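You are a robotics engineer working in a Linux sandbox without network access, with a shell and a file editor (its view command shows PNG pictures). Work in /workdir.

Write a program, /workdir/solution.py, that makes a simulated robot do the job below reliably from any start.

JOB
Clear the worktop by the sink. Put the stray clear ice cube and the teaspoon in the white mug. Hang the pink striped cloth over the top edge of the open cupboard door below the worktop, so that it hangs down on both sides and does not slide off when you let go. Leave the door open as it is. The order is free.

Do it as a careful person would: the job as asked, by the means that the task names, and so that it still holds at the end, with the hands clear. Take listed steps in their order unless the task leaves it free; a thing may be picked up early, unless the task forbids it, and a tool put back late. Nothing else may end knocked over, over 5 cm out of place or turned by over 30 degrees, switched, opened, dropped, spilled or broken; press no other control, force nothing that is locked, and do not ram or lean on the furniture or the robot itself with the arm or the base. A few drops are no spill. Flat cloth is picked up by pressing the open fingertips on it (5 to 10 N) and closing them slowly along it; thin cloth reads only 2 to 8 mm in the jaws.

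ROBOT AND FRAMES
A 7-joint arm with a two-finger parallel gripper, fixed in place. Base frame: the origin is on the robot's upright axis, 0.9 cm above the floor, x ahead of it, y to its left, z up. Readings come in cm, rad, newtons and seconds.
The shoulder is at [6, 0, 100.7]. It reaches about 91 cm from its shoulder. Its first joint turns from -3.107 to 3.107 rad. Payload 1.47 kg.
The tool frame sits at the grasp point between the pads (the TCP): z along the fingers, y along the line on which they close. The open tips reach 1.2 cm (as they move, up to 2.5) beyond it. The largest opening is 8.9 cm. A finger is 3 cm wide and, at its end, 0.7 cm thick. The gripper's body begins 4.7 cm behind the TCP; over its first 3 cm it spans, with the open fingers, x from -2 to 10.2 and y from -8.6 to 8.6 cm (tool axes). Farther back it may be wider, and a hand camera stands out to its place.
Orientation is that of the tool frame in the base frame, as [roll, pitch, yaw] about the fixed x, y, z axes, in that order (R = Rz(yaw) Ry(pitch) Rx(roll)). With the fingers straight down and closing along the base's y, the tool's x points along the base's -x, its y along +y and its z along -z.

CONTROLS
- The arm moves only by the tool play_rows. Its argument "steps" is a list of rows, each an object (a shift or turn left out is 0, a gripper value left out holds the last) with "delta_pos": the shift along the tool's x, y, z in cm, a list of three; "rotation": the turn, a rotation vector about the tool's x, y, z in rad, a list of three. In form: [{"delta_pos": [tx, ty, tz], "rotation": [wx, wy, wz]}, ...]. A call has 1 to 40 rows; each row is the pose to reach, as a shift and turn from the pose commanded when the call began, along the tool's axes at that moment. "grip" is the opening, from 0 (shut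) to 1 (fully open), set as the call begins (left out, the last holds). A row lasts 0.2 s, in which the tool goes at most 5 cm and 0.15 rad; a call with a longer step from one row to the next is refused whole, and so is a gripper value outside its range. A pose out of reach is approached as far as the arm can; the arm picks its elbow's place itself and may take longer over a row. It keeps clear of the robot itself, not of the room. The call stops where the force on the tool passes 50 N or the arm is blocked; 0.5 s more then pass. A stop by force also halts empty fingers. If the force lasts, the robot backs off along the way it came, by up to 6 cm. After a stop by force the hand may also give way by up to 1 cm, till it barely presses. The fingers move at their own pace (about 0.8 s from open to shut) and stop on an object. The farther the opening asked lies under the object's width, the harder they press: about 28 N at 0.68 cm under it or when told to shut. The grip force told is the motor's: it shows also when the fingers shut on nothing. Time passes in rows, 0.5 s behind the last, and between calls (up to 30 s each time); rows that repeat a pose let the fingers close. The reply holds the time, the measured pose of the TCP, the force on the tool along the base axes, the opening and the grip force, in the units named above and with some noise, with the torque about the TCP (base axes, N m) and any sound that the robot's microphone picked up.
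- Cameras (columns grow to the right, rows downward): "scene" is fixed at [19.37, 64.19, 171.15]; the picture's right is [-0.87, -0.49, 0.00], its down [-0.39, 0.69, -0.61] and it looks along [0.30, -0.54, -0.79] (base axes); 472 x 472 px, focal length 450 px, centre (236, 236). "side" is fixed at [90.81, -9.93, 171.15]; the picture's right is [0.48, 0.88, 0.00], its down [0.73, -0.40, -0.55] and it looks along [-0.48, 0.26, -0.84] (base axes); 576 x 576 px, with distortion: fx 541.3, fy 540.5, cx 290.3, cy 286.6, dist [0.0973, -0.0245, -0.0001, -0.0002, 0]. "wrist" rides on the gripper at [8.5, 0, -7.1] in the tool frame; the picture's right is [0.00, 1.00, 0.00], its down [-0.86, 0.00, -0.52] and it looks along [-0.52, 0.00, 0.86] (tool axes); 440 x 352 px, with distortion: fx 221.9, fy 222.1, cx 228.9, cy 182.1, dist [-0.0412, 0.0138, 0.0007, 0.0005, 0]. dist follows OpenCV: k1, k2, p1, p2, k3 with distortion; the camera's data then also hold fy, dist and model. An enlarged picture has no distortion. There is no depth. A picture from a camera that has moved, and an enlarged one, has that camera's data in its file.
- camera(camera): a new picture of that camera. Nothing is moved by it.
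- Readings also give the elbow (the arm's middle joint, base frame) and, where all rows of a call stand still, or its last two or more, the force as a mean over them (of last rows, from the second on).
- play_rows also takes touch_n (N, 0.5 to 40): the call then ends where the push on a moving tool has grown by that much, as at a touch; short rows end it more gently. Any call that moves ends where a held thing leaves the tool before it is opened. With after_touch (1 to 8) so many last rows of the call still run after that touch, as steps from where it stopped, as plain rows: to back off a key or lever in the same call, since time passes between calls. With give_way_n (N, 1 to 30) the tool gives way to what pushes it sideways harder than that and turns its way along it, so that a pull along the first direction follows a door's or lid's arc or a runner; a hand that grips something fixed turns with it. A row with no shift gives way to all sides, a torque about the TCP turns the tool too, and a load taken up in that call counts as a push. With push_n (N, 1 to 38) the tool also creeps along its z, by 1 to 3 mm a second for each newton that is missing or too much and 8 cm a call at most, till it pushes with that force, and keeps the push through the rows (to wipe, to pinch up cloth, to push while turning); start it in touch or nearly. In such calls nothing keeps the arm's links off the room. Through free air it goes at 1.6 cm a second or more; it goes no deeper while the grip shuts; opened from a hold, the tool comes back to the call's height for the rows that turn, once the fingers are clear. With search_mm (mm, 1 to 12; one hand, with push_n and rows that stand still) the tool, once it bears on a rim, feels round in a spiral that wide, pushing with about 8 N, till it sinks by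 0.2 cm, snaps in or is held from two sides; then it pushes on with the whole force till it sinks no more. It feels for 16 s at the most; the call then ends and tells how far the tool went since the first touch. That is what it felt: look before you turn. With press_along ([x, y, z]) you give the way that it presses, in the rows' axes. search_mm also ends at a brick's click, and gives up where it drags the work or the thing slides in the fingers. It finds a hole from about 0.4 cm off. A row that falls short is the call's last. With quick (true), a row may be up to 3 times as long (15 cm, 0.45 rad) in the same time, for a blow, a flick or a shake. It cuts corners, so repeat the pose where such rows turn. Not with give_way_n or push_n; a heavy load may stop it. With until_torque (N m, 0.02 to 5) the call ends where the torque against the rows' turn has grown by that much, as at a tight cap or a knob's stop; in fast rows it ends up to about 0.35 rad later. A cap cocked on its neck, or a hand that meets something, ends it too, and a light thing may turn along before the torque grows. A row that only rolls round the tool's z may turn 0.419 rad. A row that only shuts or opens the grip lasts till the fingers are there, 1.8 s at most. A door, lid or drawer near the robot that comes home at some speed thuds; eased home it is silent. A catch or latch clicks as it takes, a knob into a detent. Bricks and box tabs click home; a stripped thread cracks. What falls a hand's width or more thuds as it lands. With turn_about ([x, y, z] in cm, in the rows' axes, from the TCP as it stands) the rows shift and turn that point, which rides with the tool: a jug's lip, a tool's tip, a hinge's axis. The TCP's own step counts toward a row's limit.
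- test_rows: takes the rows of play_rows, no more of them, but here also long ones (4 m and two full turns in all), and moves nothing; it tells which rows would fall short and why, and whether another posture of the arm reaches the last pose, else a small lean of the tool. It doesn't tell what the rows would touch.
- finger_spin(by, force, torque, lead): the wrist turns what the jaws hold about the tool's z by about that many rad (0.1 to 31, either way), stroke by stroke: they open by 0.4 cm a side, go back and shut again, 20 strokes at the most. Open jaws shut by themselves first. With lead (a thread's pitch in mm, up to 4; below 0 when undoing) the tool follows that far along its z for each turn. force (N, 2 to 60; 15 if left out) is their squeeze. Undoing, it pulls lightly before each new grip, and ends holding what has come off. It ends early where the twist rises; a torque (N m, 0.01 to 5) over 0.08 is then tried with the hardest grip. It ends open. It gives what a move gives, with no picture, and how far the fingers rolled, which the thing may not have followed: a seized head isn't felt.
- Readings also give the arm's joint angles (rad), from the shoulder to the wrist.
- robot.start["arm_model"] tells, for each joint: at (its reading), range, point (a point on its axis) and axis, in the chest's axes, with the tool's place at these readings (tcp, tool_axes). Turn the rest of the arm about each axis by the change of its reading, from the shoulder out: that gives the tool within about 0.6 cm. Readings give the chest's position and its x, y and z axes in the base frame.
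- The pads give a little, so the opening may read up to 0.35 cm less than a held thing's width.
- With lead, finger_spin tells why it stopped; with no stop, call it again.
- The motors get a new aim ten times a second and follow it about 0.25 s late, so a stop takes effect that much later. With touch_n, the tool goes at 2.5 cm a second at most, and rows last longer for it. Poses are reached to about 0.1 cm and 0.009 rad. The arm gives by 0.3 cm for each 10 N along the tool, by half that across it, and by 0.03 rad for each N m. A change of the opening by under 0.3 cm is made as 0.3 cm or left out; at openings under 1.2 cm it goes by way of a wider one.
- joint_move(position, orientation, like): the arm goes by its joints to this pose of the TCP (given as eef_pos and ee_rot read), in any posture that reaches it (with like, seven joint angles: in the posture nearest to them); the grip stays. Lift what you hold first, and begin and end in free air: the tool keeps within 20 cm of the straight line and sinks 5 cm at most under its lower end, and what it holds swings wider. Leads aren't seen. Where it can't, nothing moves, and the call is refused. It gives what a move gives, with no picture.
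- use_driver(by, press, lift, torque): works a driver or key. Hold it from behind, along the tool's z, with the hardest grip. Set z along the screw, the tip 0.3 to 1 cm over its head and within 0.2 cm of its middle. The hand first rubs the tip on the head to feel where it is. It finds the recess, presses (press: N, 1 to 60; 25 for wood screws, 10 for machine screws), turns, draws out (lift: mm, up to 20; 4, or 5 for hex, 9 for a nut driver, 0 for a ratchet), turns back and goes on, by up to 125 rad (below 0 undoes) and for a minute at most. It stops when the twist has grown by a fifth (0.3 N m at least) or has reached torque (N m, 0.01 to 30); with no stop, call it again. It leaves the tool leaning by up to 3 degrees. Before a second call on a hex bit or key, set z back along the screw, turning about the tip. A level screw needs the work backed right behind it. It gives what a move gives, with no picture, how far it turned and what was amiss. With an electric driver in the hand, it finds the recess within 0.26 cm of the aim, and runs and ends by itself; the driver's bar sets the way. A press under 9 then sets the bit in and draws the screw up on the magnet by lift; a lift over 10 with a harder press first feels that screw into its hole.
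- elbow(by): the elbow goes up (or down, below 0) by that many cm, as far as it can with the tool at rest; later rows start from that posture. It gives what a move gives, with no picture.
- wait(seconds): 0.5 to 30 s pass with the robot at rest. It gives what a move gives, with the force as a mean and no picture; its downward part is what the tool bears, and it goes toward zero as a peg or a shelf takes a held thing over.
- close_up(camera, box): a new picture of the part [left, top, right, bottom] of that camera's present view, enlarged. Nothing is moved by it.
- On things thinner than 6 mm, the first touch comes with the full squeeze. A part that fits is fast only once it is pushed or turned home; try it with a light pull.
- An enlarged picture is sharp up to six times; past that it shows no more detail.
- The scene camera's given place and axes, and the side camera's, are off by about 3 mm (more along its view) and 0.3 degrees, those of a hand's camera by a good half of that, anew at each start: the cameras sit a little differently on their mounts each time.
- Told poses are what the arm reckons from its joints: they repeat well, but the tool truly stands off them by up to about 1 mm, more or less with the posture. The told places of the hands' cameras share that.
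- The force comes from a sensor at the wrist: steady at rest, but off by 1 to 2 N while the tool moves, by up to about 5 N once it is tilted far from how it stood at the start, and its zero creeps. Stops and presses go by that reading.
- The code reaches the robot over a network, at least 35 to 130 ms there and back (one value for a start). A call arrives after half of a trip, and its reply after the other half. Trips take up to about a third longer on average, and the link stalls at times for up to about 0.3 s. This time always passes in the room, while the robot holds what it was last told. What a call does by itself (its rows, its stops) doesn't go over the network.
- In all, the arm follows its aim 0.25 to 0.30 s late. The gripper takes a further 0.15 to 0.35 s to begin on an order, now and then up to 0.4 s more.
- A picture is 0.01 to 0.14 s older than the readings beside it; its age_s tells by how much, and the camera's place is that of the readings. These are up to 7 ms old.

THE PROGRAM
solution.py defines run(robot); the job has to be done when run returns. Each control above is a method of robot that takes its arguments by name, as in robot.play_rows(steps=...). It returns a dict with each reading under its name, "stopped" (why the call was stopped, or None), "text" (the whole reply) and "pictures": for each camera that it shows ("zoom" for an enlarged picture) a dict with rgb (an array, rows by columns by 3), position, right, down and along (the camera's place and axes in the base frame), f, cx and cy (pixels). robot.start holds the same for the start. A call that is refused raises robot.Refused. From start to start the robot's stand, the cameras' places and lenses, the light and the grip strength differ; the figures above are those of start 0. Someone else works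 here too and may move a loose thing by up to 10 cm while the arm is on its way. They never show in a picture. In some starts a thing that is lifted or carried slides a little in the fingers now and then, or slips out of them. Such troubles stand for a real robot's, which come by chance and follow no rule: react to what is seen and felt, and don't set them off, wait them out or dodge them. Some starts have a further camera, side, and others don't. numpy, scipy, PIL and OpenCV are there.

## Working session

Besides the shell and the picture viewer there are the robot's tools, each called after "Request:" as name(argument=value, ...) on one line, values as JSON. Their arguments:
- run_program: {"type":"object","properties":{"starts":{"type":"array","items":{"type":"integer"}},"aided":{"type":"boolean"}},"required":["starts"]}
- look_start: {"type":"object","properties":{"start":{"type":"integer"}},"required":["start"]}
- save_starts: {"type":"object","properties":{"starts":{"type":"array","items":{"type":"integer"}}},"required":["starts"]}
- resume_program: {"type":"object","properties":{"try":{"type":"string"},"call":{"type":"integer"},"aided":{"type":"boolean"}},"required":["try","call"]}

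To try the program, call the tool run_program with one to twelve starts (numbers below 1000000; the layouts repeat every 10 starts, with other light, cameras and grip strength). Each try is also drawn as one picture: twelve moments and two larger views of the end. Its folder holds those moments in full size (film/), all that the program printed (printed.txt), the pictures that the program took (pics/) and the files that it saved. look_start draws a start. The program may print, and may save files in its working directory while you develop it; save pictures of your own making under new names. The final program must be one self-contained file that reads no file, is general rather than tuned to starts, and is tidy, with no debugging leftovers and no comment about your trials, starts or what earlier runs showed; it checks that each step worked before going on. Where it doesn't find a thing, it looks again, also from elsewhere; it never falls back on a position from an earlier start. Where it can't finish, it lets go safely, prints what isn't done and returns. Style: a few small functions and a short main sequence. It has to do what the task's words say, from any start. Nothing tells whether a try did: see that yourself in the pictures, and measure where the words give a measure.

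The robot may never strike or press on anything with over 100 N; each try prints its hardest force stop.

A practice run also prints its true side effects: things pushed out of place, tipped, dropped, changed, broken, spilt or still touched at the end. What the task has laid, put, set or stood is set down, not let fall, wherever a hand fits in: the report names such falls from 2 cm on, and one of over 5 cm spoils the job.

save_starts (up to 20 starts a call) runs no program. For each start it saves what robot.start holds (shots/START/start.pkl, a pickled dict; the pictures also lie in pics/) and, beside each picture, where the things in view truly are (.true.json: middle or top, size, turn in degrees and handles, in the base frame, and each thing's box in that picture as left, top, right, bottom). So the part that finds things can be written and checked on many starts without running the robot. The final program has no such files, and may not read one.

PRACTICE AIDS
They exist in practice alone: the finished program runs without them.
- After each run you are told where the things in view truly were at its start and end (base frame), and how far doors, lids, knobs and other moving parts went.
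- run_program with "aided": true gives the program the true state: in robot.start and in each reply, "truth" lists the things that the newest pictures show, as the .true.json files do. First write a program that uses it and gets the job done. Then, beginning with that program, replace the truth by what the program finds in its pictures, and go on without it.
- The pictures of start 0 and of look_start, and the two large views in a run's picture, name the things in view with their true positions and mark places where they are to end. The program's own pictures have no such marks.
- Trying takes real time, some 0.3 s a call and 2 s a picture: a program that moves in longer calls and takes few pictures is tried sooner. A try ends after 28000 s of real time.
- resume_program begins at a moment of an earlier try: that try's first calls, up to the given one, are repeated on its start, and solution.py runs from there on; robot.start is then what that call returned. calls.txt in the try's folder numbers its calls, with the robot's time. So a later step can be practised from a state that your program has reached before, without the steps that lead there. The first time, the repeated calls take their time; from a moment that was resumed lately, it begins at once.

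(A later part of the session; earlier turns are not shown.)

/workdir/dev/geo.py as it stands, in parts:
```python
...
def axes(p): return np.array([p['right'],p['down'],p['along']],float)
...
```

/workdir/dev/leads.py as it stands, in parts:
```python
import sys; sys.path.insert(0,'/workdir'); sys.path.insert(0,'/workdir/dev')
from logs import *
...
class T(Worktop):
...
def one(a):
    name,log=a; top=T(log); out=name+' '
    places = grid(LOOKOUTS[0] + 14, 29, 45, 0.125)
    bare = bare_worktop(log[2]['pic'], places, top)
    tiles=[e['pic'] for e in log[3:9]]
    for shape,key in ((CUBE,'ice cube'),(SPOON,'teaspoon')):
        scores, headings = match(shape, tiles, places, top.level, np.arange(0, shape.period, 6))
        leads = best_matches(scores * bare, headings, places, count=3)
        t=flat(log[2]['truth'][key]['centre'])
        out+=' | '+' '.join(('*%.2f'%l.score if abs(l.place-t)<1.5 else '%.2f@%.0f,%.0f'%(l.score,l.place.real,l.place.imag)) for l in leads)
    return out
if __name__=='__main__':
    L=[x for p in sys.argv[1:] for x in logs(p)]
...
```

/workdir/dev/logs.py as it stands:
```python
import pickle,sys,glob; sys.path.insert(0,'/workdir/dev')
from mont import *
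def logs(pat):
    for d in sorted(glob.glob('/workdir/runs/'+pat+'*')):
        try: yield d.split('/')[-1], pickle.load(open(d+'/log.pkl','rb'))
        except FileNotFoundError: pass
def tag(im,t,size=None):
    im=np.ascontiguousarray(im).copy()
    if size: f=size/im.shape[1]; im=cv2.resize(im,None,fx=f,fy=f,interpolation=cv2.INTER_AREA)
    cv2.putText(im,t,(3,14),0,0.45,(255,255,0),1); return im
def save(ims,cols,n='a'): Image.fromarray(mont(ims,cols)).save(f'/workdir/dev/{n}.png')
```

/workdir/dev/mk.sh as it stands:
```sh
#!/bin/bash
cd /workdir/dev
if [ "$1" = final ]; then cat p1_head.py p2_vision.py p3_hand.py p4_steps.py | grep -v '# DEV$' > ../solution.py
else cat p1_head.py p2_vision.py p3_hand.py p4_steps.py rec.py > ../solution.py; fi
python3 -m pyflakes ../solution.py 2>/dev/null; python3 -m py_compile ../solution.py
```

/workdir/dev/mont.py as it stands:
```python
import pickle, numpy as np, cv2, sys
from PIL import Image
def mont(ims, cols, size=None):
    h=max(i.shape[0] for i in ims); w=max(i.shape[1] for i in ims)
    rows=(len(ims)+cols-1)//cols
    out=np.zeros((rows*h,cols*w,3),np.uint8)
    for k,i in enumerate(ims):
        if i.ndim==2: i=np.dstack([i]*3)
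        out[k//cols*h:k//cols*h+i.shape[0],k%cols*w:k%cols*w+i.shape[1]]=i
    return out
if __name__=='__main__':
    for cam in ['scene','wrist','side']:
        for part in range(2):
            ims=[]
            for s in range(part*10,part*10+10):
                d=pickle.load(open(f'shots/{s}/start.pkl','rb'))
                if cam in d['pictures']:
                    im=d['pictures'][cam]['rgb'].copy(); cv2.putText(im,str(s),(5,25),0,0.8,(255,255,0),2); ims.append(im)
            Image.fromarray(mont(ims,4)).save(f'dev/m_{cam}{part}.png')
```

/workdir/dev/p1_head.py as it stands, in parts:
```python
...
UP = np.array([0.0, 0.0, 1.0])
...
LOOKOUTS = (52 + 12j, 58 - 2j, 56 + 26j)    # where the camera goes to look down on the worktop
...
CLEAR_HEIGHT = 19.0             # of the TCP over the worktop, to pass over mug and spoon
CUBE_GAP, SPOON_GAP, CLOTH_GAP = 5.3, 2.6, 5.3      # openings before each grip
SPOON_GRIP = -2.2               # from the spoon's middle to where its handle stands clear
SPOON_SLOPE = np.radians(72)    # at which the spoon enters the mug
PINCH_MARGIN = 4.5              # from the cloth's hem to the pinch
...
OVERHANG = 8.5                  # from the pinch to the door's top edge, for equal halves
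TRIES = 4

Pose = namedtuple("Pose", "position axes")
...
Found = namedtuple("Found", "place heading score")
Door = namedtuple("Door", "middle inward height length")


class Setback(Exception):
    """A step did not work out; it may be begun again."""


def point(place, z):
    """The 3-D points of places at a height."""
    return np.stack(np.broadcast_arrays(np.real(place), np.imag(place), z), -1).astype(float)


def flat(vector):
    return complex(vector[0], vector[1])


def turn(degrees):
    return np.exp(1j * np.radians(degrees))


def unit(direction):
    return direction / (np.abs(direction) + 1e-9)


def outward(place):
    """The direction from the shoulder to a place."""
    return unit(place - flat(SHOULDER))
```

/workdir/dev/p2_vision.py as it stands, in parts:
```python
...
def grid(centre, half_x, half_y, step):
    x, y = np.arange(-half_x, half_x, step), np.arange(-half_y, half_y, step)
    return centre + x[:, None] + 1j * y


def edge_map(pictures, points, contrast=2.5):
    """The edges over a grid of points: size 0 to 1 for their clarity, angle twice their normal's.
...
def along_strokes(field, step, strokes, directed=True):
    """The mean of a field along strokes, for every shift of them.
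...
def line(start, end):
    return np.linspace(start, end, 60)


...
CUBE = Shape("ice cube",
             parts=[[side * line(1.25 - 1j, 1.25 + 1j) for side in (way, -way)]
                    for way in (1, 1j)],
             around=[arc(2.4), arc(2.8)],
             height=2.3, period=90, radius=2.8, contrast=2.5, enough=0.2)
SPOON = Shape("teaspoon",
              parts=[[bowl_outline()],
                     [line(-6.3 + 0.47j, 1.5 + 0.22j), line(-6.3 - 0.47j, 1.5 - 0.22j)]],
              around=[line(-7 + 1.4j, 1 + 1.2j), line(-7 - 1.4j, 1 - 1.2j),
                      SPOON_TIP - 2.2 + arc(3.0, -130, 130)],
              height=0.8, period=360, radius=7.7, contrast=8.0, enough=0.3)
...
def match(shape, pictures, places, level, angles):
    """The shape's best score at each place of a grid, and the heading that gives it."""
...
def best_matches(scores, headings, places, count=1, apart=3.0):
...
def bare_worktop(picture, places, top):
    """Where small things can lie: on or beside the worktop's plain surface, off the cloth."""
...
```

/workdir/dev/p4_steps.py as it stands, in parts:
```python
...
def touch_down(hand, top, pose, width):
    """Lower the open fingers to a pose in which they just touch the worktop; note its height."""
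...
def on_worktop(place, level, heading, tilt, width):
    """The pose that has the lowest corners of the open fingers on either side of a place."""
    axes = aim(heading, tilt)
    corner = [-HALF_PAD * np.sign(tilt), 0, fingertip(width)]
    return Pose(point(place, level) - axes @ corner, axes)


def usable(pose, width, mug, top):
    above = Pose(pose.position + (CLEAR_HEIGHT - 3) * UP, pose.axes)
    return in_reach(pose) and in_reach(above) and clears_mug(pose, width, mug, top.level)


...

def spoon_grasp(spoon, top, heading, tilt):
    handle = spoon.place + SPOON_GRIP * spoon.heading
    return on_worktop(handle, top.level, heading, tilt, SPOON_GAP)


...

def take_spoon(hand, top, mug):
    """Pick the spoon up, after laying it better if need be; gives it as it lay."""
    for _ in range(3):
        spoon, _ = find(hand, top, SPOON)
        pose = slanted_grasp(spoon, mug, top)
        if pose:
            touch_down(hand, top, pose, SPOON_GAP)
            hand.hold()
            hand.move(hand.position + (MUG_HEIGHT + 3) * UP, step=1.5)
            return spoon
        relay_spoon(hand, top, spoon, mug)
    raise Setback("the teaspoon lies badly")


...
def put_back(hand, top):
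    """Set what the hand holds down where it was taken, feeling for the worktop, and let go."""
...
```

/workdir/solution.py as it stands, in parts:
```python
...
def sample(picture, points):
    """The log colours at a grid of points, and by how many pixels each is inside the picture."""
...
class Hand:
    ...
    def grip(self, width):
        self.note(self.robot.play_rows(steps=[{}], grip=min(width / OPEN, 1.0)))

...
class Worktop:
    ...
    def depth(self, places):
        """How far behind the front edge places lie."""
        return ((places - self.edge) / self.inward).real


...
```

```bash
cd /workdir; cat > dev/t.py <<'E'
import sys; sys.path.insert(0,'/workdir'); sys.path.insert(0,'/workdir/dev')
from leads import *
def variants(pics,places,level,angles):
    step = abs(places[1, 0] - places[0, 0]); shape=CUBE
    edges = edge_map(pics, point(places, level + shape.height), shape.contrast)
    clutter, edges = np.abs(edges) ** 2, ndimage.gaussian_filter(edges, 0.7)
    out={}
    around = along_strokes(clutter, step, shape.around, False)
    for h in turn(angles):
        parts = np.maximum([along_strokes(edges, step, [h * stroke for stroke in part]) for part in shape.parts],0)
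        ext = np.maximum([along_strokes(edges, step, [h*side*line(1.25+e*1.8j,1.25+e*3.5j) for side in (way,-way) for e in (1,-1)]) for way in (1,1j)],0)
        pen=1/(1+(around/0.2)**2)
        net=np.maximum(parts-ext,0)
        v=dict(geo=np.sqrt(parts.prod(0))*pen, mn=parts.min(0)*pen, ext=np.sqrt(net.prod(0))*pen, extmin=net.min(0)*pen)
        for k in v: out[k]=np.maximum(out.get(k,0),v[k])
    return out
def one(a):
    name,log=a; top=T(log); res={}
    places = grid(LOOKOUTS[0] + 14, 29, 45, 0.125)
    bare = bare_worktop(log[2]['pic'], places, top)
    tiles=[e['pic'] for e in log[3:9]]; t=flat(log[2]['truth']['ice cube']['centre'])
    for k,s in variants(tiles,places,top.level,np.arange(0,90,6)).items():
        s=s*bare; res[k]=(s[np.abs(places-t)<1].max(), s[np.abs(places-t)>3].max())
    for e in log:
        if 'look_closely<find<take_cube' in e['who']:
            t=flat(e['truth']['ice cube']['centre']); pl=grid(t,6,6,0.05)
            for k,s in variants([e['pic']],pl,top.level,np.arange(0,90,3)).items():
                res['c'+k]=(s[np.abs(pl-t)<.5].max(), s[(np.abs(pl-t)>3)&(np.abs(pl-t)<4)].max())
            break
    return name,res
if __name__=='__main__':
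    L=[x for p in sys.argv[1:] for x in logs(p)]
    with Pool(2) as p: R=p.map(one,L)
    for k in R[0][1]:
        a=np.array([r[k] for n,r in R if k in r]); print(k,'true',np.sort(a[:,0])[:6].round(2),'false',np.sort(a[:,1])[-6:].round(2),'ratio',np.sort(a[:,0]/a[:,1])[:6].round(2))
E
time python3 dev/t.py 010 011 012
```

```text
geo true [0.29 0.3  0.31 0.32 0.34 0.35] false [0.3  0.3  0.3  0.31 0.32 0.37] ratio [0.92 1.01 1.15 1.17 1.2  1.23]
mn true [0.21 0.22 0.22 0.24 0.24 0.29] false [0.26 0.27 0.28 0.29 0.29 0.29] ratio [0.75 0.87 0.88 0.96 0.99 1.  ]
ext true [0.29 0.3  0.3  0.31 0.33 0.34] false [0.29 0.29 0.3  0.3  0.31 0.37] ratio [0.95 1.05 1.14 1.18 1.29 1.36]
extmin true [0.21 0.22 0.22 0.22 0.24 0.28] false [0.24 0.25 0.28 0.28 0.29 0.29] ratio [0.75 1.   1.11 1.12 1.14 1.26]
cgeo true [0.32 0.37 0.37 0.39 0.41 0.41] false [0.1 0.1 0.1 0.1 0.1 0.1] ratio [3.76 4.14 4.19 4.33 4.46 4.5 ]
cmn true [0.28 0.36 0.36 0.37 0.38 0.38] false [0.08 0.08 0.09 0.09 0.09 0.09] ratio [3.93 4.15 4.29 4.62 4.97 5.36]
cext true [0.32 0.37 0.37 0.39 0.4  0.41] false [0.09 0.09 0.1  0.1  0.1  0.1 ] ratio [3.76 4.27 4.36 4.45 4.68 4.8 ]
cextmin true [0.28 0.36 0.36 0.36 0.37 0.37] false [0.08 0.08 0.09 0.09 0.09 0.09] ratio [3.93 4.08 4.37 4.62 4.93 5.19]
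real	0m46.331s
user	1m26.845s
sys	0m3.436s
```

```bash
cd /workdir; cat > dev/t.py <<'E'
import sys; sys.path.insert(0,'/workdir'); sys.path.insert(0,'/workdir/dev')
from leads import *
ims=[]
for pre in ('012_start53','010_start38','010_start30','010_start32'):
  for name,log in logs(pre):
    top=T(log); places = grid(LOOKOUTS[0] + 14, 29, 45, 0.125)
    bare = bare_worktop(log[2]['pic'], places, top)
    tiles=[e['pic'] for e in log[3:9]]
    scores, headings = match(CUBE, tiles, places, top.level, np.arange(0, 90, 6))
    e=edge_map(tiles,point(places,top.level+2.3),2.5)
    im=np.repeat(np.uint8(np.abs(e)*255)[...,None],3,2); im[...,2]=np.maximum(im[...,2],bare*110)
    for l in best_matches(scores*bare,headings,places,count=4):
        c=(l.place-places[0,0])/0.125; cv2.circle(im,(int(c.imag),int(c.real)),22,(255,0,0),1)
    ims.append(tag(im[::-1,::-1],name))
save(ims,2)
E
python3 dev/t.py
```

```text
(no output)
```

View /workdir/dev/a.png

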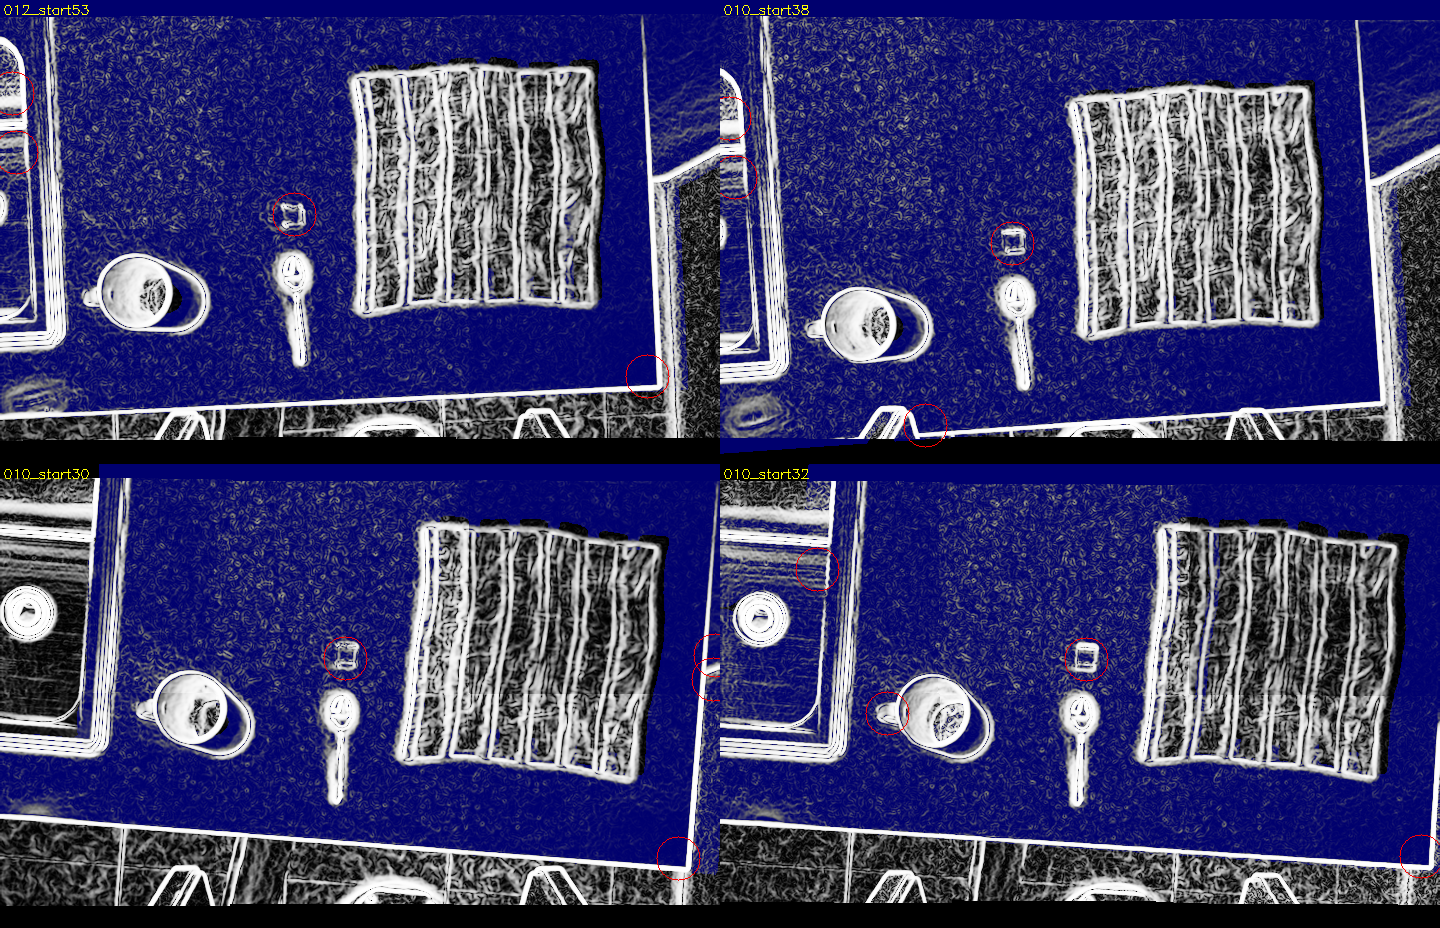

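```bash
cd /workdir; cat > dev/t.py <<'E'
import sys; sys.path.insert(0,'/workdir'); sys.path.insert(0,'/workdir/dev')
from leads import *
def variants(pics,places,level,angles):
    step = abs(places[1, 0] - places[0, 0]); shape=CUBE
    edges = edge_map(pics, point(places, level + shape.height), shape.contrast)
    clutter, edges = np.abs(edges) ** 2, ndimage.gaussian_filter(edges, 0.7)
    out={}
    around = along_strokes(clutter, step, shape.around, False)
    for h in turn(angles):
        parts = np.maximum([along_strokes(edges, step, [h * side*line(1.25-1j,1.25+1j)]) for side in (1,-1,1j,-1j)],0)
        pen=1/(1+(around/0.2)**2); pen2=1/(1+(around/0.12)**2)
        v=dict(geo=np.sqrt((parts[0]+parts[1])*(parts[2]+parts[3])/4)*pen, g4=parts.prod(0)**.25*pen, g4f=np.maximum(parts,0.03).prod(0)**.25*pen,g4p=parts.prod(0)**.25*pen2)
        for k in v: out[k]=np.maximum(out.get(k,0),v[k])
    return out
def one(a):
    name,log=a; top=T(log); res={}
    places = grid(LOOKOUTS[0] + 14, 29, 45, 0.125)
    bare = bare_worktop(log[2]['pic'], places, top)
    tiles=[e['pic'] for e in log[3:9]]; t=flat(log[2]['truth']['ice cube']['centre'])
    for k,s in variants(tiles,places,top.level,np.arange(0,90,6)).items():
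        s=s*bare; res[k]=(s[np.abs(places-t)<1].max(), s[np.abs(places-t)>3].max())
    for e in log:
        if 'look_closely<find<take_cube' in e['who']:
            t=flat(e['truth']['ice cube']['centre']); pl=grid(t,6,6,0.05)
            for k,s in variants([e['pic']],pl,top.level,np.arange(0,90,3)).items():
                res['c'+k]=(s[np.abs(pl-t)<.5].max(), s[(np.abs(pl-t)>3)&(np.abs(pl-t)<4)].max())
            break
    return name,res
if __name__=='__main__':
    L=[x for p in sys.argv[1:] for x in logs(p)]
    with Pool(2) as p: R=p.map(one,L)
    for k in R[0][1]:
        a=np.array([r[k] for n,r in R if k in r]); print(k,'true',np.sort(a[:,0])[:6].round(2),'false',np.sort(a[:,1])[-6:].round(2),'ratio',np.sort(a[:,0]/a[:,1])[:6].round(2))
E
time python3 dev/t.py 007 010 011 012
```

```text
geo true [0.29 0.31 0.32 0.32 0.34 0.35] false [0.33 0.33 0.34 0.38 0.38 0.45] ratio [0.77 0.94 0.94 1.   1.14 1.17]
g4 true [0.27 0.28 0.28 0.29 0.3  0.32] false [0.19 0.19 0.21 0.25 0.26 0.27] ratio [1.54 1.7  1.71 1.79 1.95 2.01]
g4f true [0.27 0.28 0.28 0.29 0.3  0.32] false [0.23 0.24 0.25 0.26 0.27 0.27] ratio [1.18 1.4  1.54 1.56 1.7  1.79]
g4p true [0.24 0.26 0.26 0.28 0.28 0.29] false [0.11 0.11 0.14 0.16 0.18 0.22] ratio [2.28 2.37 2.42 2.79 2.83 3.16]
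cgeo true [0.32 0.33 0.37 0.37 0.39 0.41] false [0.1  0.1  0.1  0.1  0.1  0.12] ratio [3.71 3.76 3.91 4.13 4.33 4.34]
cg4 true [0.26 0.31 0.32 0.35 0.36 0.39] false [0.08 0.08 0.08 0.09 0.09 0.09] ratio [3.76 3.94 4.29 4.4  4.76 4.81]
cg4f true [0.26 0.31 0.32 0.35 0.36 0.39] false [0.08 0.08 0.08 0.09 0.09 0.09] ratio [3.55 3.76 4.29 4.36 4.69 4.81]
cg4p true [0.25 0.29 0.3  0.33 0.33 0.36] false [0.07 0.07 0.08 0.08 0.08 0.08] ratio [3.88 4.16 4.44 4.58 4.87 4.97]
real	1m0.659s
user	1m41.905s
sys	0m4.198s
```

```bash
cd /workdir; cat > dev/t.py <<'E'
import sys; sys.path.insert(0,'/workdir'); sys.path.insert(0,'/workdir/dev')
from logs import *
from solution import *
ims=[]
for name,log in logs('012_'):
    es=[e for e in log if 'look_out<find_cloth' in e['who']]
    e=es[1]; t=e['truth']['bar cloth']
    pl=grid(66-8j,25,25,0.15); col,_=sample(e['pic'],point(pl,t['centre'][2]))
    im=np.uint8(np.clip(np.exp(col)-20,0,255)).copy()
    for c in t['own_corners']:
        q=(flat(c)-pl[0,0])/0.15; cv2.circle(im,(int(q.imag),int(q.real)),4,(0,255,0),-1)
    p=[e for e in log if 'cloth_has_moved' in e['who']][1]['p']; q=(flat(p)-pl[0,0])/0.15; cv2.circle(im,(int(q.imag),int(q.real)),5,(0,0,255),-1)
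    ims.append(tag(im[::-1,::-1],name))
save(ims,4)
E
python3 dev/t.py
```

```text
(no output)
```

View /workdir/dev/a.png

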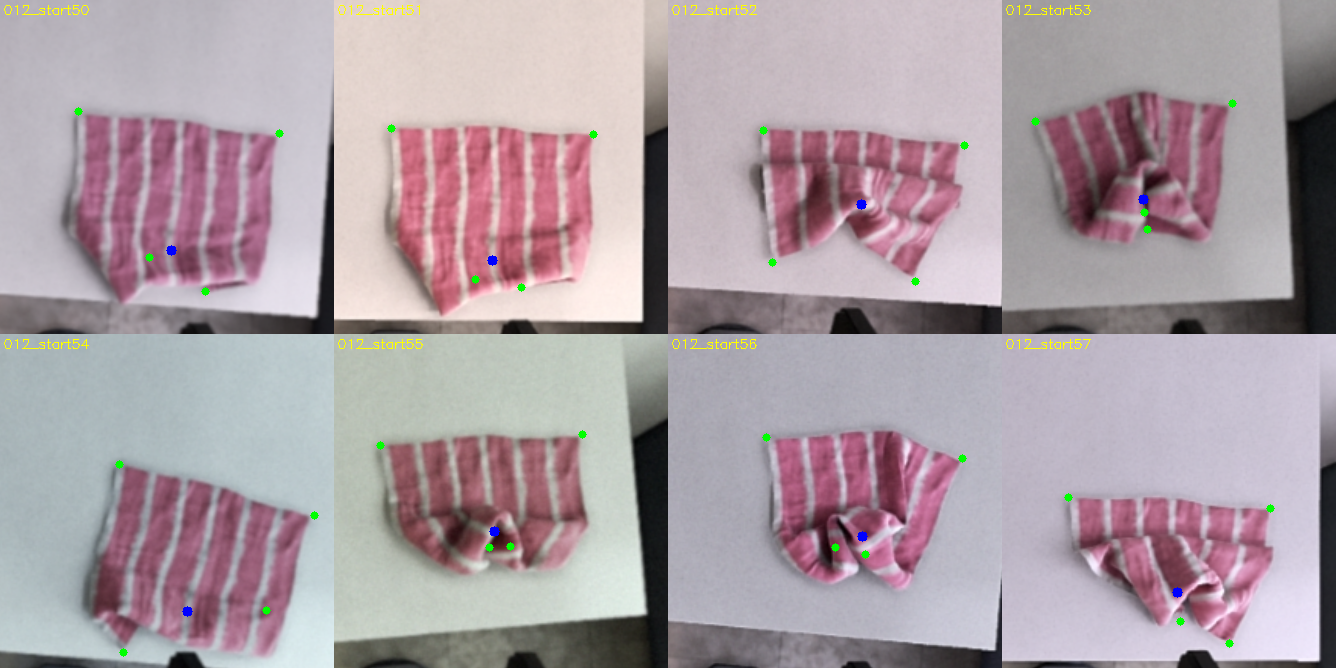

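```bash
cd /workdir/dev; cat > sub.py <<'E'
def sub(fn, pairs):
    s=open(fn).read()
    for a,b in pairs:
        assert s.count(a)==1,(fn,a,s.count(a))
        s=s.replace(a,b)
    open(fn,'w').write(s)
def swap(fn, start, end, new):
    s=open(fn).read(); i=s.index(start); j=s.index(end,i) if end else len(s)
    open(fn,'w').write(s[:i]+new+s[j:])
E
python3 - <<'E'
from sub import *
swap('p4_steps.py','def spoon_grasp(','def take_spoon(','''def spoon_grasp(spoon, top, tilt, way=1, hold=SPOON_HOLDS[0]):
    """The pose for a grip across the spoon, from its handle's side or (way -1) its bowl's."""
    place = spoon.place + hold.along * spoon.heading
    return on_worktop(place, top.level, way * spoon.heading, tilt, hold.gap)


def slanted_grasp(spoon, mug, top):
    """A grasp from behind the handle, from which the spoon can be turned bowl down, or None."""
    poses = (spoon_grasp(spoon, top, tilt) for tilt in np.radians([48, 42]))
    return next((pose for pose in poses if usable(pose, SPOON_HOLDS[0].gap, mug, top)
                 and (spoon.heading / outward(spoon.place)).real > 0.2), None)


def free_spot(top, spoon, mug):
    """The nearest place within easy reach that has bare worktop all round it."""
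    bare = top.bare_places
    spots = bare[(np.abs(top.depth(bare) - 14) < 2) & (np.abs(bare - mug.place) > 17)]
    room = np.array([np.sum(np.abs(bare - spot) < 8) for spot in spots])
    return min(spots[room >= 0.97 * room.max()], key=lambda spot: abs(spot - spoon.place))


def plan_relay(spoon, spot, mug, top):
    """The opening and the two poses that lay the spoon on a spot, turned as far as can be."""
    swing = np.clip(np.angle(top.inward / spoon.heading, deg=True), -90, 90)
    tilts = np.radians([0, 15, 30, 45, 55])
    for hold, share, tilt, way in product(SPOON_HOLDS, (1, 0.5, 0), tilts, (1, -1)):
        both = spoon, Found(spot, spoon.heading * turn(share * swing), 0)
        poses = [spoon_grasp(lying, top, tilt, way, hold) for lying in both]
        facing = min((way * lying.heading / outward(lying.place)).real for lying in both)
        if facing > -0.7 and all(usable(pose, hold.gap, mug, top) for pose in poses):
            return hold.gap, *poses
    raise Setback("the hand has no room at the teaspoon")


def relay_spoon(hand, top, spoon, mug):
    """Lay the spoon on a free spot, with its bowl turned further away from the robot."""
    spot = free_spot(top, spoon, mug)
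    gap, here, there = plan_relay(spoon, spot, mug, top)
    touch_down(hand, top, here, gap)
    hand.hold()
    hand.taken_at = Pose(there.position + (hand.position[2] - here.position[2]) * UP, there.axes)
    put_back(hand, top)
    top.leads[SPOON.name] = [spot]


''')
sub('p4_steps.py',[('touch_down(hand, top, pose, SPOON_GAP)','touch_down(hand, top, pose, SPOON_HOLDS[0].gap)')])
sub('p1_head.py',[
('''CUBE_GAP, SPOON_GAP, CLOTH_GAP = 5.3, 2.6, 5.3      # openings before each grip
SPOON_GRIP = -2.2               # from the spoon's middle to where its handle stands clear
''','''CUBE_GAP, CLOTH_GAP = 5.3, 5.3  # openings before the grip
'''),
('''Door = namedtuple("Door", "middle inward height length")
''','''Door = namedtuple("Door", "middle inward height length")

# Grips on the spoon: how far from its middle towards the tip, and the opening before the grip.
# At the first the handle stands clear of the worktop; the others serve where that is blocked.
Hold = namedtuple("Hold", "along gap")
SPOON_HOLDS = Hold(-2.2, 2.6), Hold(0.0, 2.2), Hold(-4.0, 2.2), Hold(4.6, 4.2), Hold(-5.5, 2.2)
'''),
('TRIES = 4','TRIES = 7')])
sub('p2_vision.py',[
('''             parts=[[side * line(1.25 - 1j, 1.25 + 1j) for side in (way, -way)]
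                    for way in (1, 1j)],
''','''             parts=[[side * line(1.25 - 1j, 1.25 + 1j)] for side in (1, 1j, -1, -1j)],
'''),
('contrast=2.5, enough=0.2)','contrast=2.5, enough=0.18)')])
E
./mk.sh final; cat > cover.py <<'E'
import sys; sys.path.insert(0,'/workdir'); sys.path.insert(0,'/workdir/dev')
from solution import *
import collections
rng=np.random.default_rng(0)
class T(Worktop):
    def __init__(s): pass
cnt=collections.Counter(); bad=[]
for k in range(600):
    m,yaw=[(62.7+32.6j,-4),(57.6+35.2j,-1),(57.7+37.9j,3),(58.6+28.3j,-5),(63.8+30.7j,-5),(54.1+37.2j,4)][k%6]
    top=T(); top.level=91; top.inward=turn(yaw); top.edge=m-top.inward*15.5
    pl=(m+top.inward*grid(5-20j,22,32,1)).ravel(); top.bare_places=pl[(top.depth(pl)>0)&(np.abs(pl-m)>5)]
    mug=Found(m,1,1)
    while 1:
        p=m+top.inward*complex(rng.uniform(-11,17),rng.uniform(-30,8)); h=turn(rng.uniform(0,360))
        if np.abs(p+h*np.linspace(-6.85,6.85,15)-m).min()>4.5 and abs(p+4.6*h-m)>5.4: break
    sp=Found(p,h,1); n=0; first=None
    try:
        while not slanted_grasp(sp,mug,top):
            spot=free_spot(top,sp,mug); gap,a,b=plan_relay(sp,spot,mug,top); first=first or gap
            sw=unit(flat(b.axes[:,1])/flat(a.axes[:,1])); sp=Found(spot,sp.heading*sw,1); n+=1
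            if n>5: raise Setback('loop')
        cnt[n,first]+=1
    except Setback as e:
        cnt[str(e)]+=1; bad.append((n,round(abs(p-m),1),round(abs(p-6),1),int(np.angle(h/outward(p),deg=True)),str(e)[:4]))
print(sorted(cnt.items(),key=str)); print(bad)
E
time python3 cover.py
```

```text
[('the hand has no room at the teaspoon', 75), ((0, None), 223), ((1, 2.2), 20), ((1, 2.6), 180), ((1, 4.2), 6), ((2, 2.2), 18), ((2, 2.6), 70), ((2, 4.2), 8)]
[(0, np.float64(6.4), np.float64(67.3), 141, 'the '), (0, np.float64(20.0), np.float64(68.6), -99, 'the '), (0, np.float64(29.7), np.float64(70.7), -100, 'the '), (0, np.float64(12.5), np.float64(76.5), 61, 'the '), (0, np.float64(17.3), np.float64(69.5), 103, 'the '), (0, np.float64(16.7), np.float64(81.7), -115, 'the '), (0, np.float64(18.1), np.float64(76.6), 98, 'the '), (0, np.float64(19.8), np.float64(70.2), 105, 'the '), (0, np.float64(8.8), np.float64(72.9), -98, 'the '), (0, np.float64(15.7), np.float64(72.1), -91, 'the '), (0, np.float64(12.2), np.float64(66.0), -86, 'the '), (0, np.float64(12.9), np.float64(74.0), 111, 'the '), (0, np.float64(26.0), np.float64(69.6), -73, 'the '), (0, np.float64(16.6), np.float64(80.6), -102, 'the '), (0, np.float64(15.1), np.float64(70.2), 100, 'the '), (0, np.float64(9.2), np.float64(72.8), -149, 'the '), (0, np.float64(14.7), np.float64(80.0), 68, 'the '), (0, np.float64(16.7), np.float64(81.3), -40, 'the '), (0, np.float64(12.3), np.float64(66.7), 88, 'the '), (0, np.float64(5.8), np.float64(67.3), 36, 'the '), (0, np.float64(31.7), np.float64(67.1), -88, 'the '), (0, np.float64(5.1), np.float64(65.3), 84, 'the '), (0, np.float64(13.9), np.float64(68.5), 80, 'the '), (0, np.float64(7.6), np.float64(64.3), 35, 'the '), (0, np.float64(16.0), np.float64(74.6), -57, 'the '), (0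, np.float64(27.9), np.float64(68.0), -96, 'the '), (0, np.float64(17.5), np.float64(76.6), 79, 'the '), (0, np.float64(7.9), np.float64(69.7), -92, 'the '), (0, np.float64(15.6), np.float64(66.2), -94, 'the '), (0, np.float64(7.3), np.float64(67.1), -162, 'the '), (0, np.float64(19.7), np.float64(70.4), -78, 'the '), (0, np.float64(5.2), np.float64(59.3), -28, 'the '), (0, np.float64(13.9), np.float64(66.2), -87, 'the '), (0, np.float64(16.5), np.float64(76.2), 63, 'the '), (0, np.float64(4.6), np.float64(64.3), -138, 'the '), (0, np.float64(15.0), np.float64(74.0), 111, 'the '), (0, np.float64(17.9), np.float64(67.2), 98, 'the '), (0, np.float64(23.9), np.float64(72.2), -98, 'the '), (0, np.float64(11.0), np.float64(75.0), -125, 'the '), (0, np.float64(23.4), np.float64(73.4), -72, 'the '), (0, np.float64(14.3), np.float64(73.4), 84, 'the '), (0, np.float64(28.2), np.float64(69.9), 87, 'the '), (0, np.float64(8.5), np.float64(67.7), -108, 'the '), (0, np.float64(11.4), np.float64(73.1), -84, 'the '), (0, np.float64(13.2), np.float64(70.6), 103, 'the '), (0, np.float64(11.1), np.float64(75.2), 106, 'the '), (0, np.float64(4.9), np.float64(58.6), -67, 'the '), (0, np.float64(20.2), np.float64(72.2), -96, 'the '), (0, np.float64(14.8), np.float64(78.4), -78, 'the '), (0, np.float64(7.1), np.float64(71.6), -72, 'the '), (0, np.float64(17.1), np.float64(73.3), 102, 'the '), (0, np.float64(15.0), np.float64(76.9), 99, 'the '), (0, np.float64(23.2), np.float64(67.5), 97, 'the '), (0, np.float64(14.9), np.float64(77.9), 118, 'the '), (0, np.float64(28.0), np.float64(68.6), 94, 'the '), (0, np.float64(18.2), np.float64(74.9), 96, 'the '), (0, np.float64(13.1), np.float64(71.6), 86, 'the '), (0, np.float64(15.4), np.float64(79.7), 114, 'the '), (0, np.float64(12.2), np.float64(77.7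), -83, 'the '), (0, np.float64(11.1), np.float64(71.6), 73, 'the '), (0, np.float64(21.9), np.float64(66.4), 89, 'the '), (0, np.float64(18.7), np.float64(71.2), 109, 'the '), (0, np.float64(8.1), np.float64(70.4), 109, 'the '), (0, np.float64(16.4), np.float64(81.4), 124, 'the '), (0, np.float64(18.6), np.float64(67.3), 82, 'the '), (0, np.float64(11.8), np.float64(69.9), 75, 'the '), (0, np.float64(6.0), np.float64(66.2), 176, 'the '), (0, np.float64(5.0), np.float64(61.0), -132, 'the '), (0, np.float64(15.5), np.float64(79.7), 136, 'the '), (0, np.float64(10.3), np.float64(72.4), -111, 'the '), (0, np.float64(18.8), np.float64(69.7), 77, 'the '), (0, np.float64(14.0), np.float64(77.9), 140, 'the '), (0, np.float64(14.2), np.float64(77.6), 105, 'the '), (0, np.float64(9.2), np.float64(71.2), 131, 'the '), (0, np.float64(7.7), np.float64(71.2), -86, 'the ')]
real	0m2.309s
user	0m2.437s
sys	0m0.027s
```

```bash
cd /workdir; cat > dev/t.py <<'E'
import sys; sys.path.insert(0,'/workdir'); sys.path.insert(0,'/workdir/dev')
from logs import *
ims=[]
for pre in ('012_start56','012_start50','012_start55','012_start57','010_start39','011_start40','011_start41'):
  for name,log in logs(pre):
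    for e in log:
        if 'check_spoon_held' in e['who']:
            ims.append(tag(e['pic']['rgb'],name,330)); print(name,e['truth']['teaspoon'],e['p'])
save(ims,4)
E
python3 dev/t.py | cut -c1-250; grep -n "look_closely<find<take_spoon" runs/012_start56/trace.txt | grep pic | cut -c1-250
```

```text
012_start56 {'name': 'teaspoon', 'centre': [59.8, 14.3, 109.2], 'size': [14.0, 2.9, 1.4], 'yaw': -104.0, 'tilt': 100, 'foot_top_z': [102.2, 116.3], 'handles': [[60.0, 15.1, 111.0]]} [58.87, 13.72, 112.92]
012_start56 {'name': 'teaspoon', 'centre': [59.3, 16.4, 109.3], 'size': [14.0, 2.9, 1.4], 'yaw': -121.0, 'tilt': 74, 'foot_top_z': [102.2, 116.3], 'handles': [[59.6, 16.9, 111.1]]} [58.58, 15.7, 112.94]
012_start50 {'name': 'teaspoon', 'centre': [64.1, 16.6, 108.6], 'size': [14.0, 2.9, 1.4], 'yaw': -130.0, 'tilt': 72, 'foot_top_z': [101.7, 115.5], 'handles': [[64.5, 17.0, 110.4]]} [63.41, 15.76, 112.03]
012_start55 {'name': 'teaspoon', 'centre': [58.4, 17.3, 109.1], 'size': [14.0, 2.9, 1.4], 'yaw': -128.0, 'tilt': 72, 'foot_top_z': [102.2, 115.9], 'handles': [[58.8, 17.8, 110.9]]} [57.75, 16.5, 112.5]
012_start57 {'name': 'teaspoon', 'centre': [52.0, 17.5, 108.7], 'size': [14.0, 2.9, 1.4], 'yaw': -125.0, 'tilt': 73, 'foot_top_z': [101.8, 115.6], 'handles': [[52.3, 17.9, 110.6]]} [51.27, 16.46, 111.92]
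011_start40 {'name': 'teaspoon', 'centre': [64.2, 16.4, 108.5], 'size': [14.0, 2.9, 1.4], 'yaw': -129.0, 'tilt': 72, 'foot_top_z': [101.6, 115.4], 'handles': [[64.6, 16.9, 110.4]]} [63.51, 15.56, 111.91]
011_start41 {'name': 'teaspoon', 'centre': [57.7, 19.0, 110.1], 'size': [14.0, 2.9, 1.4], 'yaw': -120.0, 'tilt': 74, 'foot_top_z': [103.0, 117.1], 'handles': [[58.0, 19.5, 111.9]]} [57.05, 18.17, 113.53]
55:pic 18 enlarged<close_up<look_closely<find<take_spoon [('ice', [64.3, 29.0, 93.1], 27.0, 0), ('mug', [63.7, 30.5, 95.9], 86.0, 0), ('tea', [60.1, 13.1, 91.9], -5.0, 0), ('bar', [72.8, -12.2, 91.2], None, None)]
69:pic 21 enlarged<close_up<look_closely<find<take_spoon [('ice', [64.3, 29.0, 93.1], 27.0, 0), ('mug', [63.7, 30.5, 95.9], 86.0, 0), ('tea', [59.4, 13.0, 91.9], -6.0, 0), ('bar', [72.8, -12.2, 91.2], None, None)]
83:pic 24 enlarged<close_up<look_closely<find<take_spoon [('ice', [64.3, 29.0, 93.1], 27.0, 0), ('mug', [63.7, 30.5, 95.9], 86.0, 0), ('tea', [55.2, 12.7, 91.9], 5.0, 18), ('bar', [72.8, -12.2, 91.2], None, None)]
93:pic 32 enlarged<close_up<look_closely<find<take_spoon [('ice', [64.3, 29.0, 93.1], 27.0, 0), ('mug', [63.7, 30.5, 95.9], 86.0, 0), ('tea', [55.2, 12.7, 91.9], 5.0, 18), ('bar', [72.8, -12.2, 91.2], None, None)]
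113:pic 36 enlarged<close_up<look_closely<find<take_spoon [('ice', [64.3, 29.0, 93.1], 27.0, 0), ('mug', [63.7, 30.5, 95.9], 86.0, 0), ('tea', [55.0, 13.6, 91.9], 25.0, 18), ('bar', [72.8, -12.2, 91.2], None, None)]
```

View /workdir/dev/a.png

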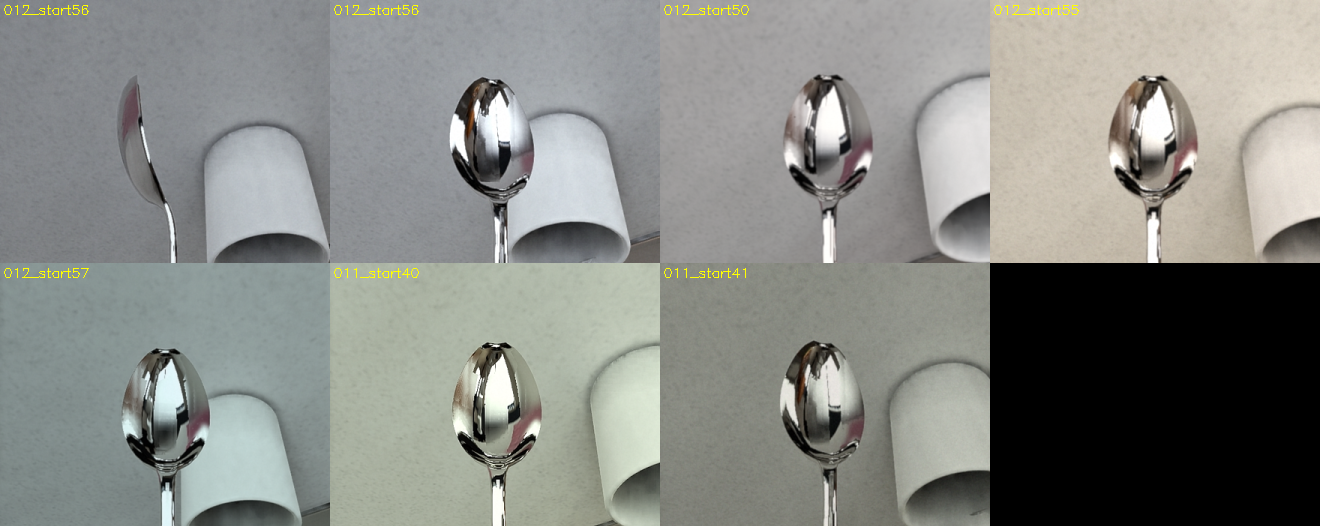

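```bash
cd /workdir; grep -n "SPOON_HOLDS\|TRIES\|def plan_relay\|def free_spot\|def pinch" dev/p?_*.py; sed -n '/^def take_cube/,/^def cube_over/p;/^def spoon_grasp/,/^def in_tool_axes/p;/^def pinch_spot/,/^def beside_door/p' dev/p4_steps.py; grep -v '^pic' runs/012_start56/trace.txt | sed -n '/take_spoon/,$p' | awk '{for(i=1;i<=NF;i++) if($i ~ /^w=/) print $1,$2,$i}' | sed -n 18,40p
```

```text
dev/p1_head.py:38:TRIES = 7
dev/p1_head.py:48:SPOON_HOLDS = Hold(-2.2, 2.6), Hold(0.0, 2.2), Hold(-4.0, 2.2), Hold(4.6, 4.2), Hold(-5.5, 2.2)
dev/p4_steps.py:98:def spoon_grasp(spoon, top, tilt, way=1, hold=SPOON_HOLDS[0]):
dev/p4_steps.py:107:    return next((pose for pose in poses if usable(pose, SPOON_HOLDS[0].gap, mug, top)
dev/p4_steps.py:111:def free_spot(top, spoon, mug):
dev/p4_steps.py:119:def plan_relay(spoon, spot, mug, top):
dev/p4_steps.py:123:    for hold, share, tilt, way in product(SPOON_HOLDS, (1, 0.5, 0), tilts, (1, -1)):
dev/p4_steps.py:149:            touch_down(hand, top, pose, SPOON_HOLDS[0].gap)
dev/p4_steps.py:204:def pinch_spot(cloth, top):
dev/p4_steps.py:287:    for _ in range(TRIES):
def take_cube(hand, top, mug):
    """Grip the cube by two faces, with the very ends of the fingers, and lift it."""
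    cube, _ = find(hand, top, CUBE)
    headings = sorted(cube.heading * turn(90 * np.arange(4)),
                      key=lambda way: -(way / outward(cube.place)).real)
    for heading, tilt in product(headings[:3], np.radians([12, 20, 30, 0, -12, -24])):
        ahead = CUBE_SIZE / 2 * np.tan(tilt) - HALF_PAD * np.sign(tilt) / np.cos(tilt)
        pose = on_worktop(cube.place + ahead * heading, top.level, heading, tilt, CUBE_GAP)
        if usable(pose, CUBE_GAP, mug, top):
            break
    else:
        raise Setback("the hand has no room at the ice cube")
    touch_down(hand, top, pose, CUBE_GAP)
    middle = point(cube.place, top.level + CUBE_SIZE / 2)
    hand.move(middle - pose.axes @ [0, 0, fingertip(CUBE_SIZE) - 0.2], pose.axes, step=0.5)
    hand.hold()
    if abs(hand.width - CUBE_SIZE) > 0.4:
        raise Setback("the ice cube sits askew in the jaws")
    hand.move(hand.position + (MUG_HEIGHT + 3) * UP, step=1.5)


def cube_over(place, top, height=4.2):
def spoon_grasp(spoon, top, tilt, way=1, hold=SPOON_HOLDS[0]):
    """The pose for a grip across the spoon, from its handle's side or (way -1) its bowl's."""
    place = spoon.place + hold.along * spoon.heading
    return on_worktop(place, top.level, way * spoon.heading, tilt, hold.gap)


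def slanted_grasp(spoon, mug, top):
    """A grasp from behind the handle, from which the spoon can be turned bowl down, or None."""
    poses = (spoon_grasp(spoon, top, tilt) for tilt in np.radians([48, 42]))
    return next((pose for pose in poses if usable(pose, SPOON_HOLDS[0].gap, mug, top)
                 and (spoon.heading / outward(spoon.place)).real > 0.2), None)


def free_spot(top, spoon, mug):
    """The nearest place within easy reach that has bare worktop all round it."""
    bare = top.bare_places
    spots = bare[(np.abs(top.depth(bare) - 14) < 2) & (np.abs(bare - mug.place) > 17)]
    room = np.array([np.sum(np.abs(bare - spot) < 8) for spot in spots])
    return min(spots[room >= 0.97 * room.max()], key=lambda spot: abs(spot - spoon.place))


def plan_relay(spoon, spot, mug, top):
    """The opening and the two poses that lay the spoon on a spot, turned as far as can be."""
    swing = np.clip(np.angle(top.inward / spoon.heading, deg=True), -90, 90)
    tilts = np.radians([0, 15, 30, 45, 55])
    for hold, share, tilt, way in product(SPOON_HOLDS, (1, 0.5, 0), tilts, (1, -1)):
        both = spoon, Found(spot, spoon.heading * turn(share * swing), 0)
        poses = [spoon_grasp(lying, top, tilt, way, hold) for lying in both]
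        facing = min((way * lying.heading / outward(lying.place)).real for lying in both)
        if facing > -0.7 and all(usable(pose, hold.gap, mug, top) for pose in poses):
            return hold.gap, *poses
    raise Setback("the hand has no room at the teaspoon")


def relay_spoon(hand, top, spoon, mug):
    """Lay the spoon on a free spot, with its bowl turned further away from the robot."""
    spot = free_spot(top, spoon, mug)
    gap, here, there = plan_relay(spoon, spot, mug, top)
    touch_down(hand, top, here, gap)
    hand.hold()
    hand.taken_at = Pose(there.position + (hand.position[2] - here.position[2]) * UP, there.axes)
    put_back(hand, top)
    top.leads[SPOON.name] = [spot]


def take_spoon(hand, top, mug):
    """Pick the spoon up, after laying it better if need be; gives it as it lay."""
    for _ in range(3):
        spoon, _ = find(hand, top, SPOON)
        pose = slanted_grasp(spoon, mug, top)
        if pose:
            touch_down(hand, top, pose, SPOON_HOLDS[0].gap)
            hand.hold()
            hand.move(hand.position + (MUG_HEIGHT + 3) * UP, step=1.5)
            return spoon
        relay_spoon(hand, top, spoon, mug)
    raise Setback("the teaspoon lies badly")


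def in_tool_axes(hand, top, spoon, along):
def pinch_spot(cloth, top):
    """The place just inside the middle of the cloth's near hem, and the way into the cloth."""
    slant = cv2.minAreaRect(np.column_stack([cloth.real, cloth.imag]).astype(np.float32))[2]
    into = max(turn(slant + 90 * np.arange(4)), key=lambda way: (way / top.inward).real)
    local = (cloth - cloth.mean()) / into
    hem = local.real[np.argsort(np.abs(local.imag))[:len(local) // 8]].min()
    return cloth.mean() + into * (hem + PINCH_MARGIN), into


def take_cloth(hand, top):
    """Press the open fingertips on the cloth and gather a fold between them."""
    places, covered = find_cloth(hand, top)
    place, into = pinch_spot(places[covered], top)
    pose = on_worktop(place, top.level, 1j * into, 0.0, CLOTH_GAP)
    hand.move(pose.position + 12 * UP, pose.axes, grip=CLOTH_GAP / OPEN)
    hand.move(pose.position + 3 * UP, pose.axes, step=0.5, touch_n=4)
    if cloth_has_moved(hand, top, places, covered):
        raise Setback("the cloth has been moved")
    if not hand.move(pose.position - 1.5 * UP, pose.axes, step=0.15, touch_n=4):
        raise Setback("the fingers do not meet the cloth")
    for width in np.linspace(CLOTH_GAP, 0, 5):
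        hand.note(hand.robot.play_rows(steps=[{}] * 4, grip=width / OPEN, push_n=7))
    hand.taken_at = pose
    hand.move(hand.position + 5 * UP, step=1)
    hand.move(point(place - 4 * into, top.level + 22), step=2)


def beside_door(door, across, up):
144.9 move<_faulty<rise<withdraw<achieve w=0.0
146.9 unwind<withdraw<achieve w=0.0
150.3 move<_faulty<look_closely<find<look_into_mug w=8.85
153.0 unwind<withdraw<achieve w=8.85
155.6 move<_faulty<look_closely<find<look_into_mug w=8.88
158.8 move<_faulty<look_closely<find<take_spoon w=8.85
162.8 move<_faulty<look_out<survey<find w=8.85
170.8 move<_faulty<look_closely<find<take_spoon w=8.85
174.4 move<_faulty<touch_down<take_spoon<spoon_into_mug w=2.64
180.8 move<_faulty<touch_down<take_spoon<spoon_into_mug w=2.64
183.9 move<_faulty<touch_down<take_spoon<spoon_into_mug w=2.64
185.4 grip<hold<take_spoon<spoon_into_mug<achieve w=0.75
187.8 move<_faulty<take_spoon<spoon_into_mug<achieve w=0.75
192.7 move<_faulty<spoon_into_mug<achieve w=0.27
197.7 move<_faulty<put_back<withdraw<achieve w=0.27
205.3 move<_faulty<put_back<withdraw<achieve w=0.27
208.1 move<_faulty<put_back<withdraw<achieve w=0.27
209.3 grip<let_go<put_back<withdraw<achieve w=2.28
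211.2 move<_faulty<rise<withdraw<achieve w=2.28
213.3 unwind<withdraw<achieve w=2.28
215.9 move<_faulty<look_closely<find<look_into_mug w=8.88
217.7 unwind<withdraw<achieve w=8.88
220.4 move<_faulty<look_closely<find<look_into_mug w=8.88
```

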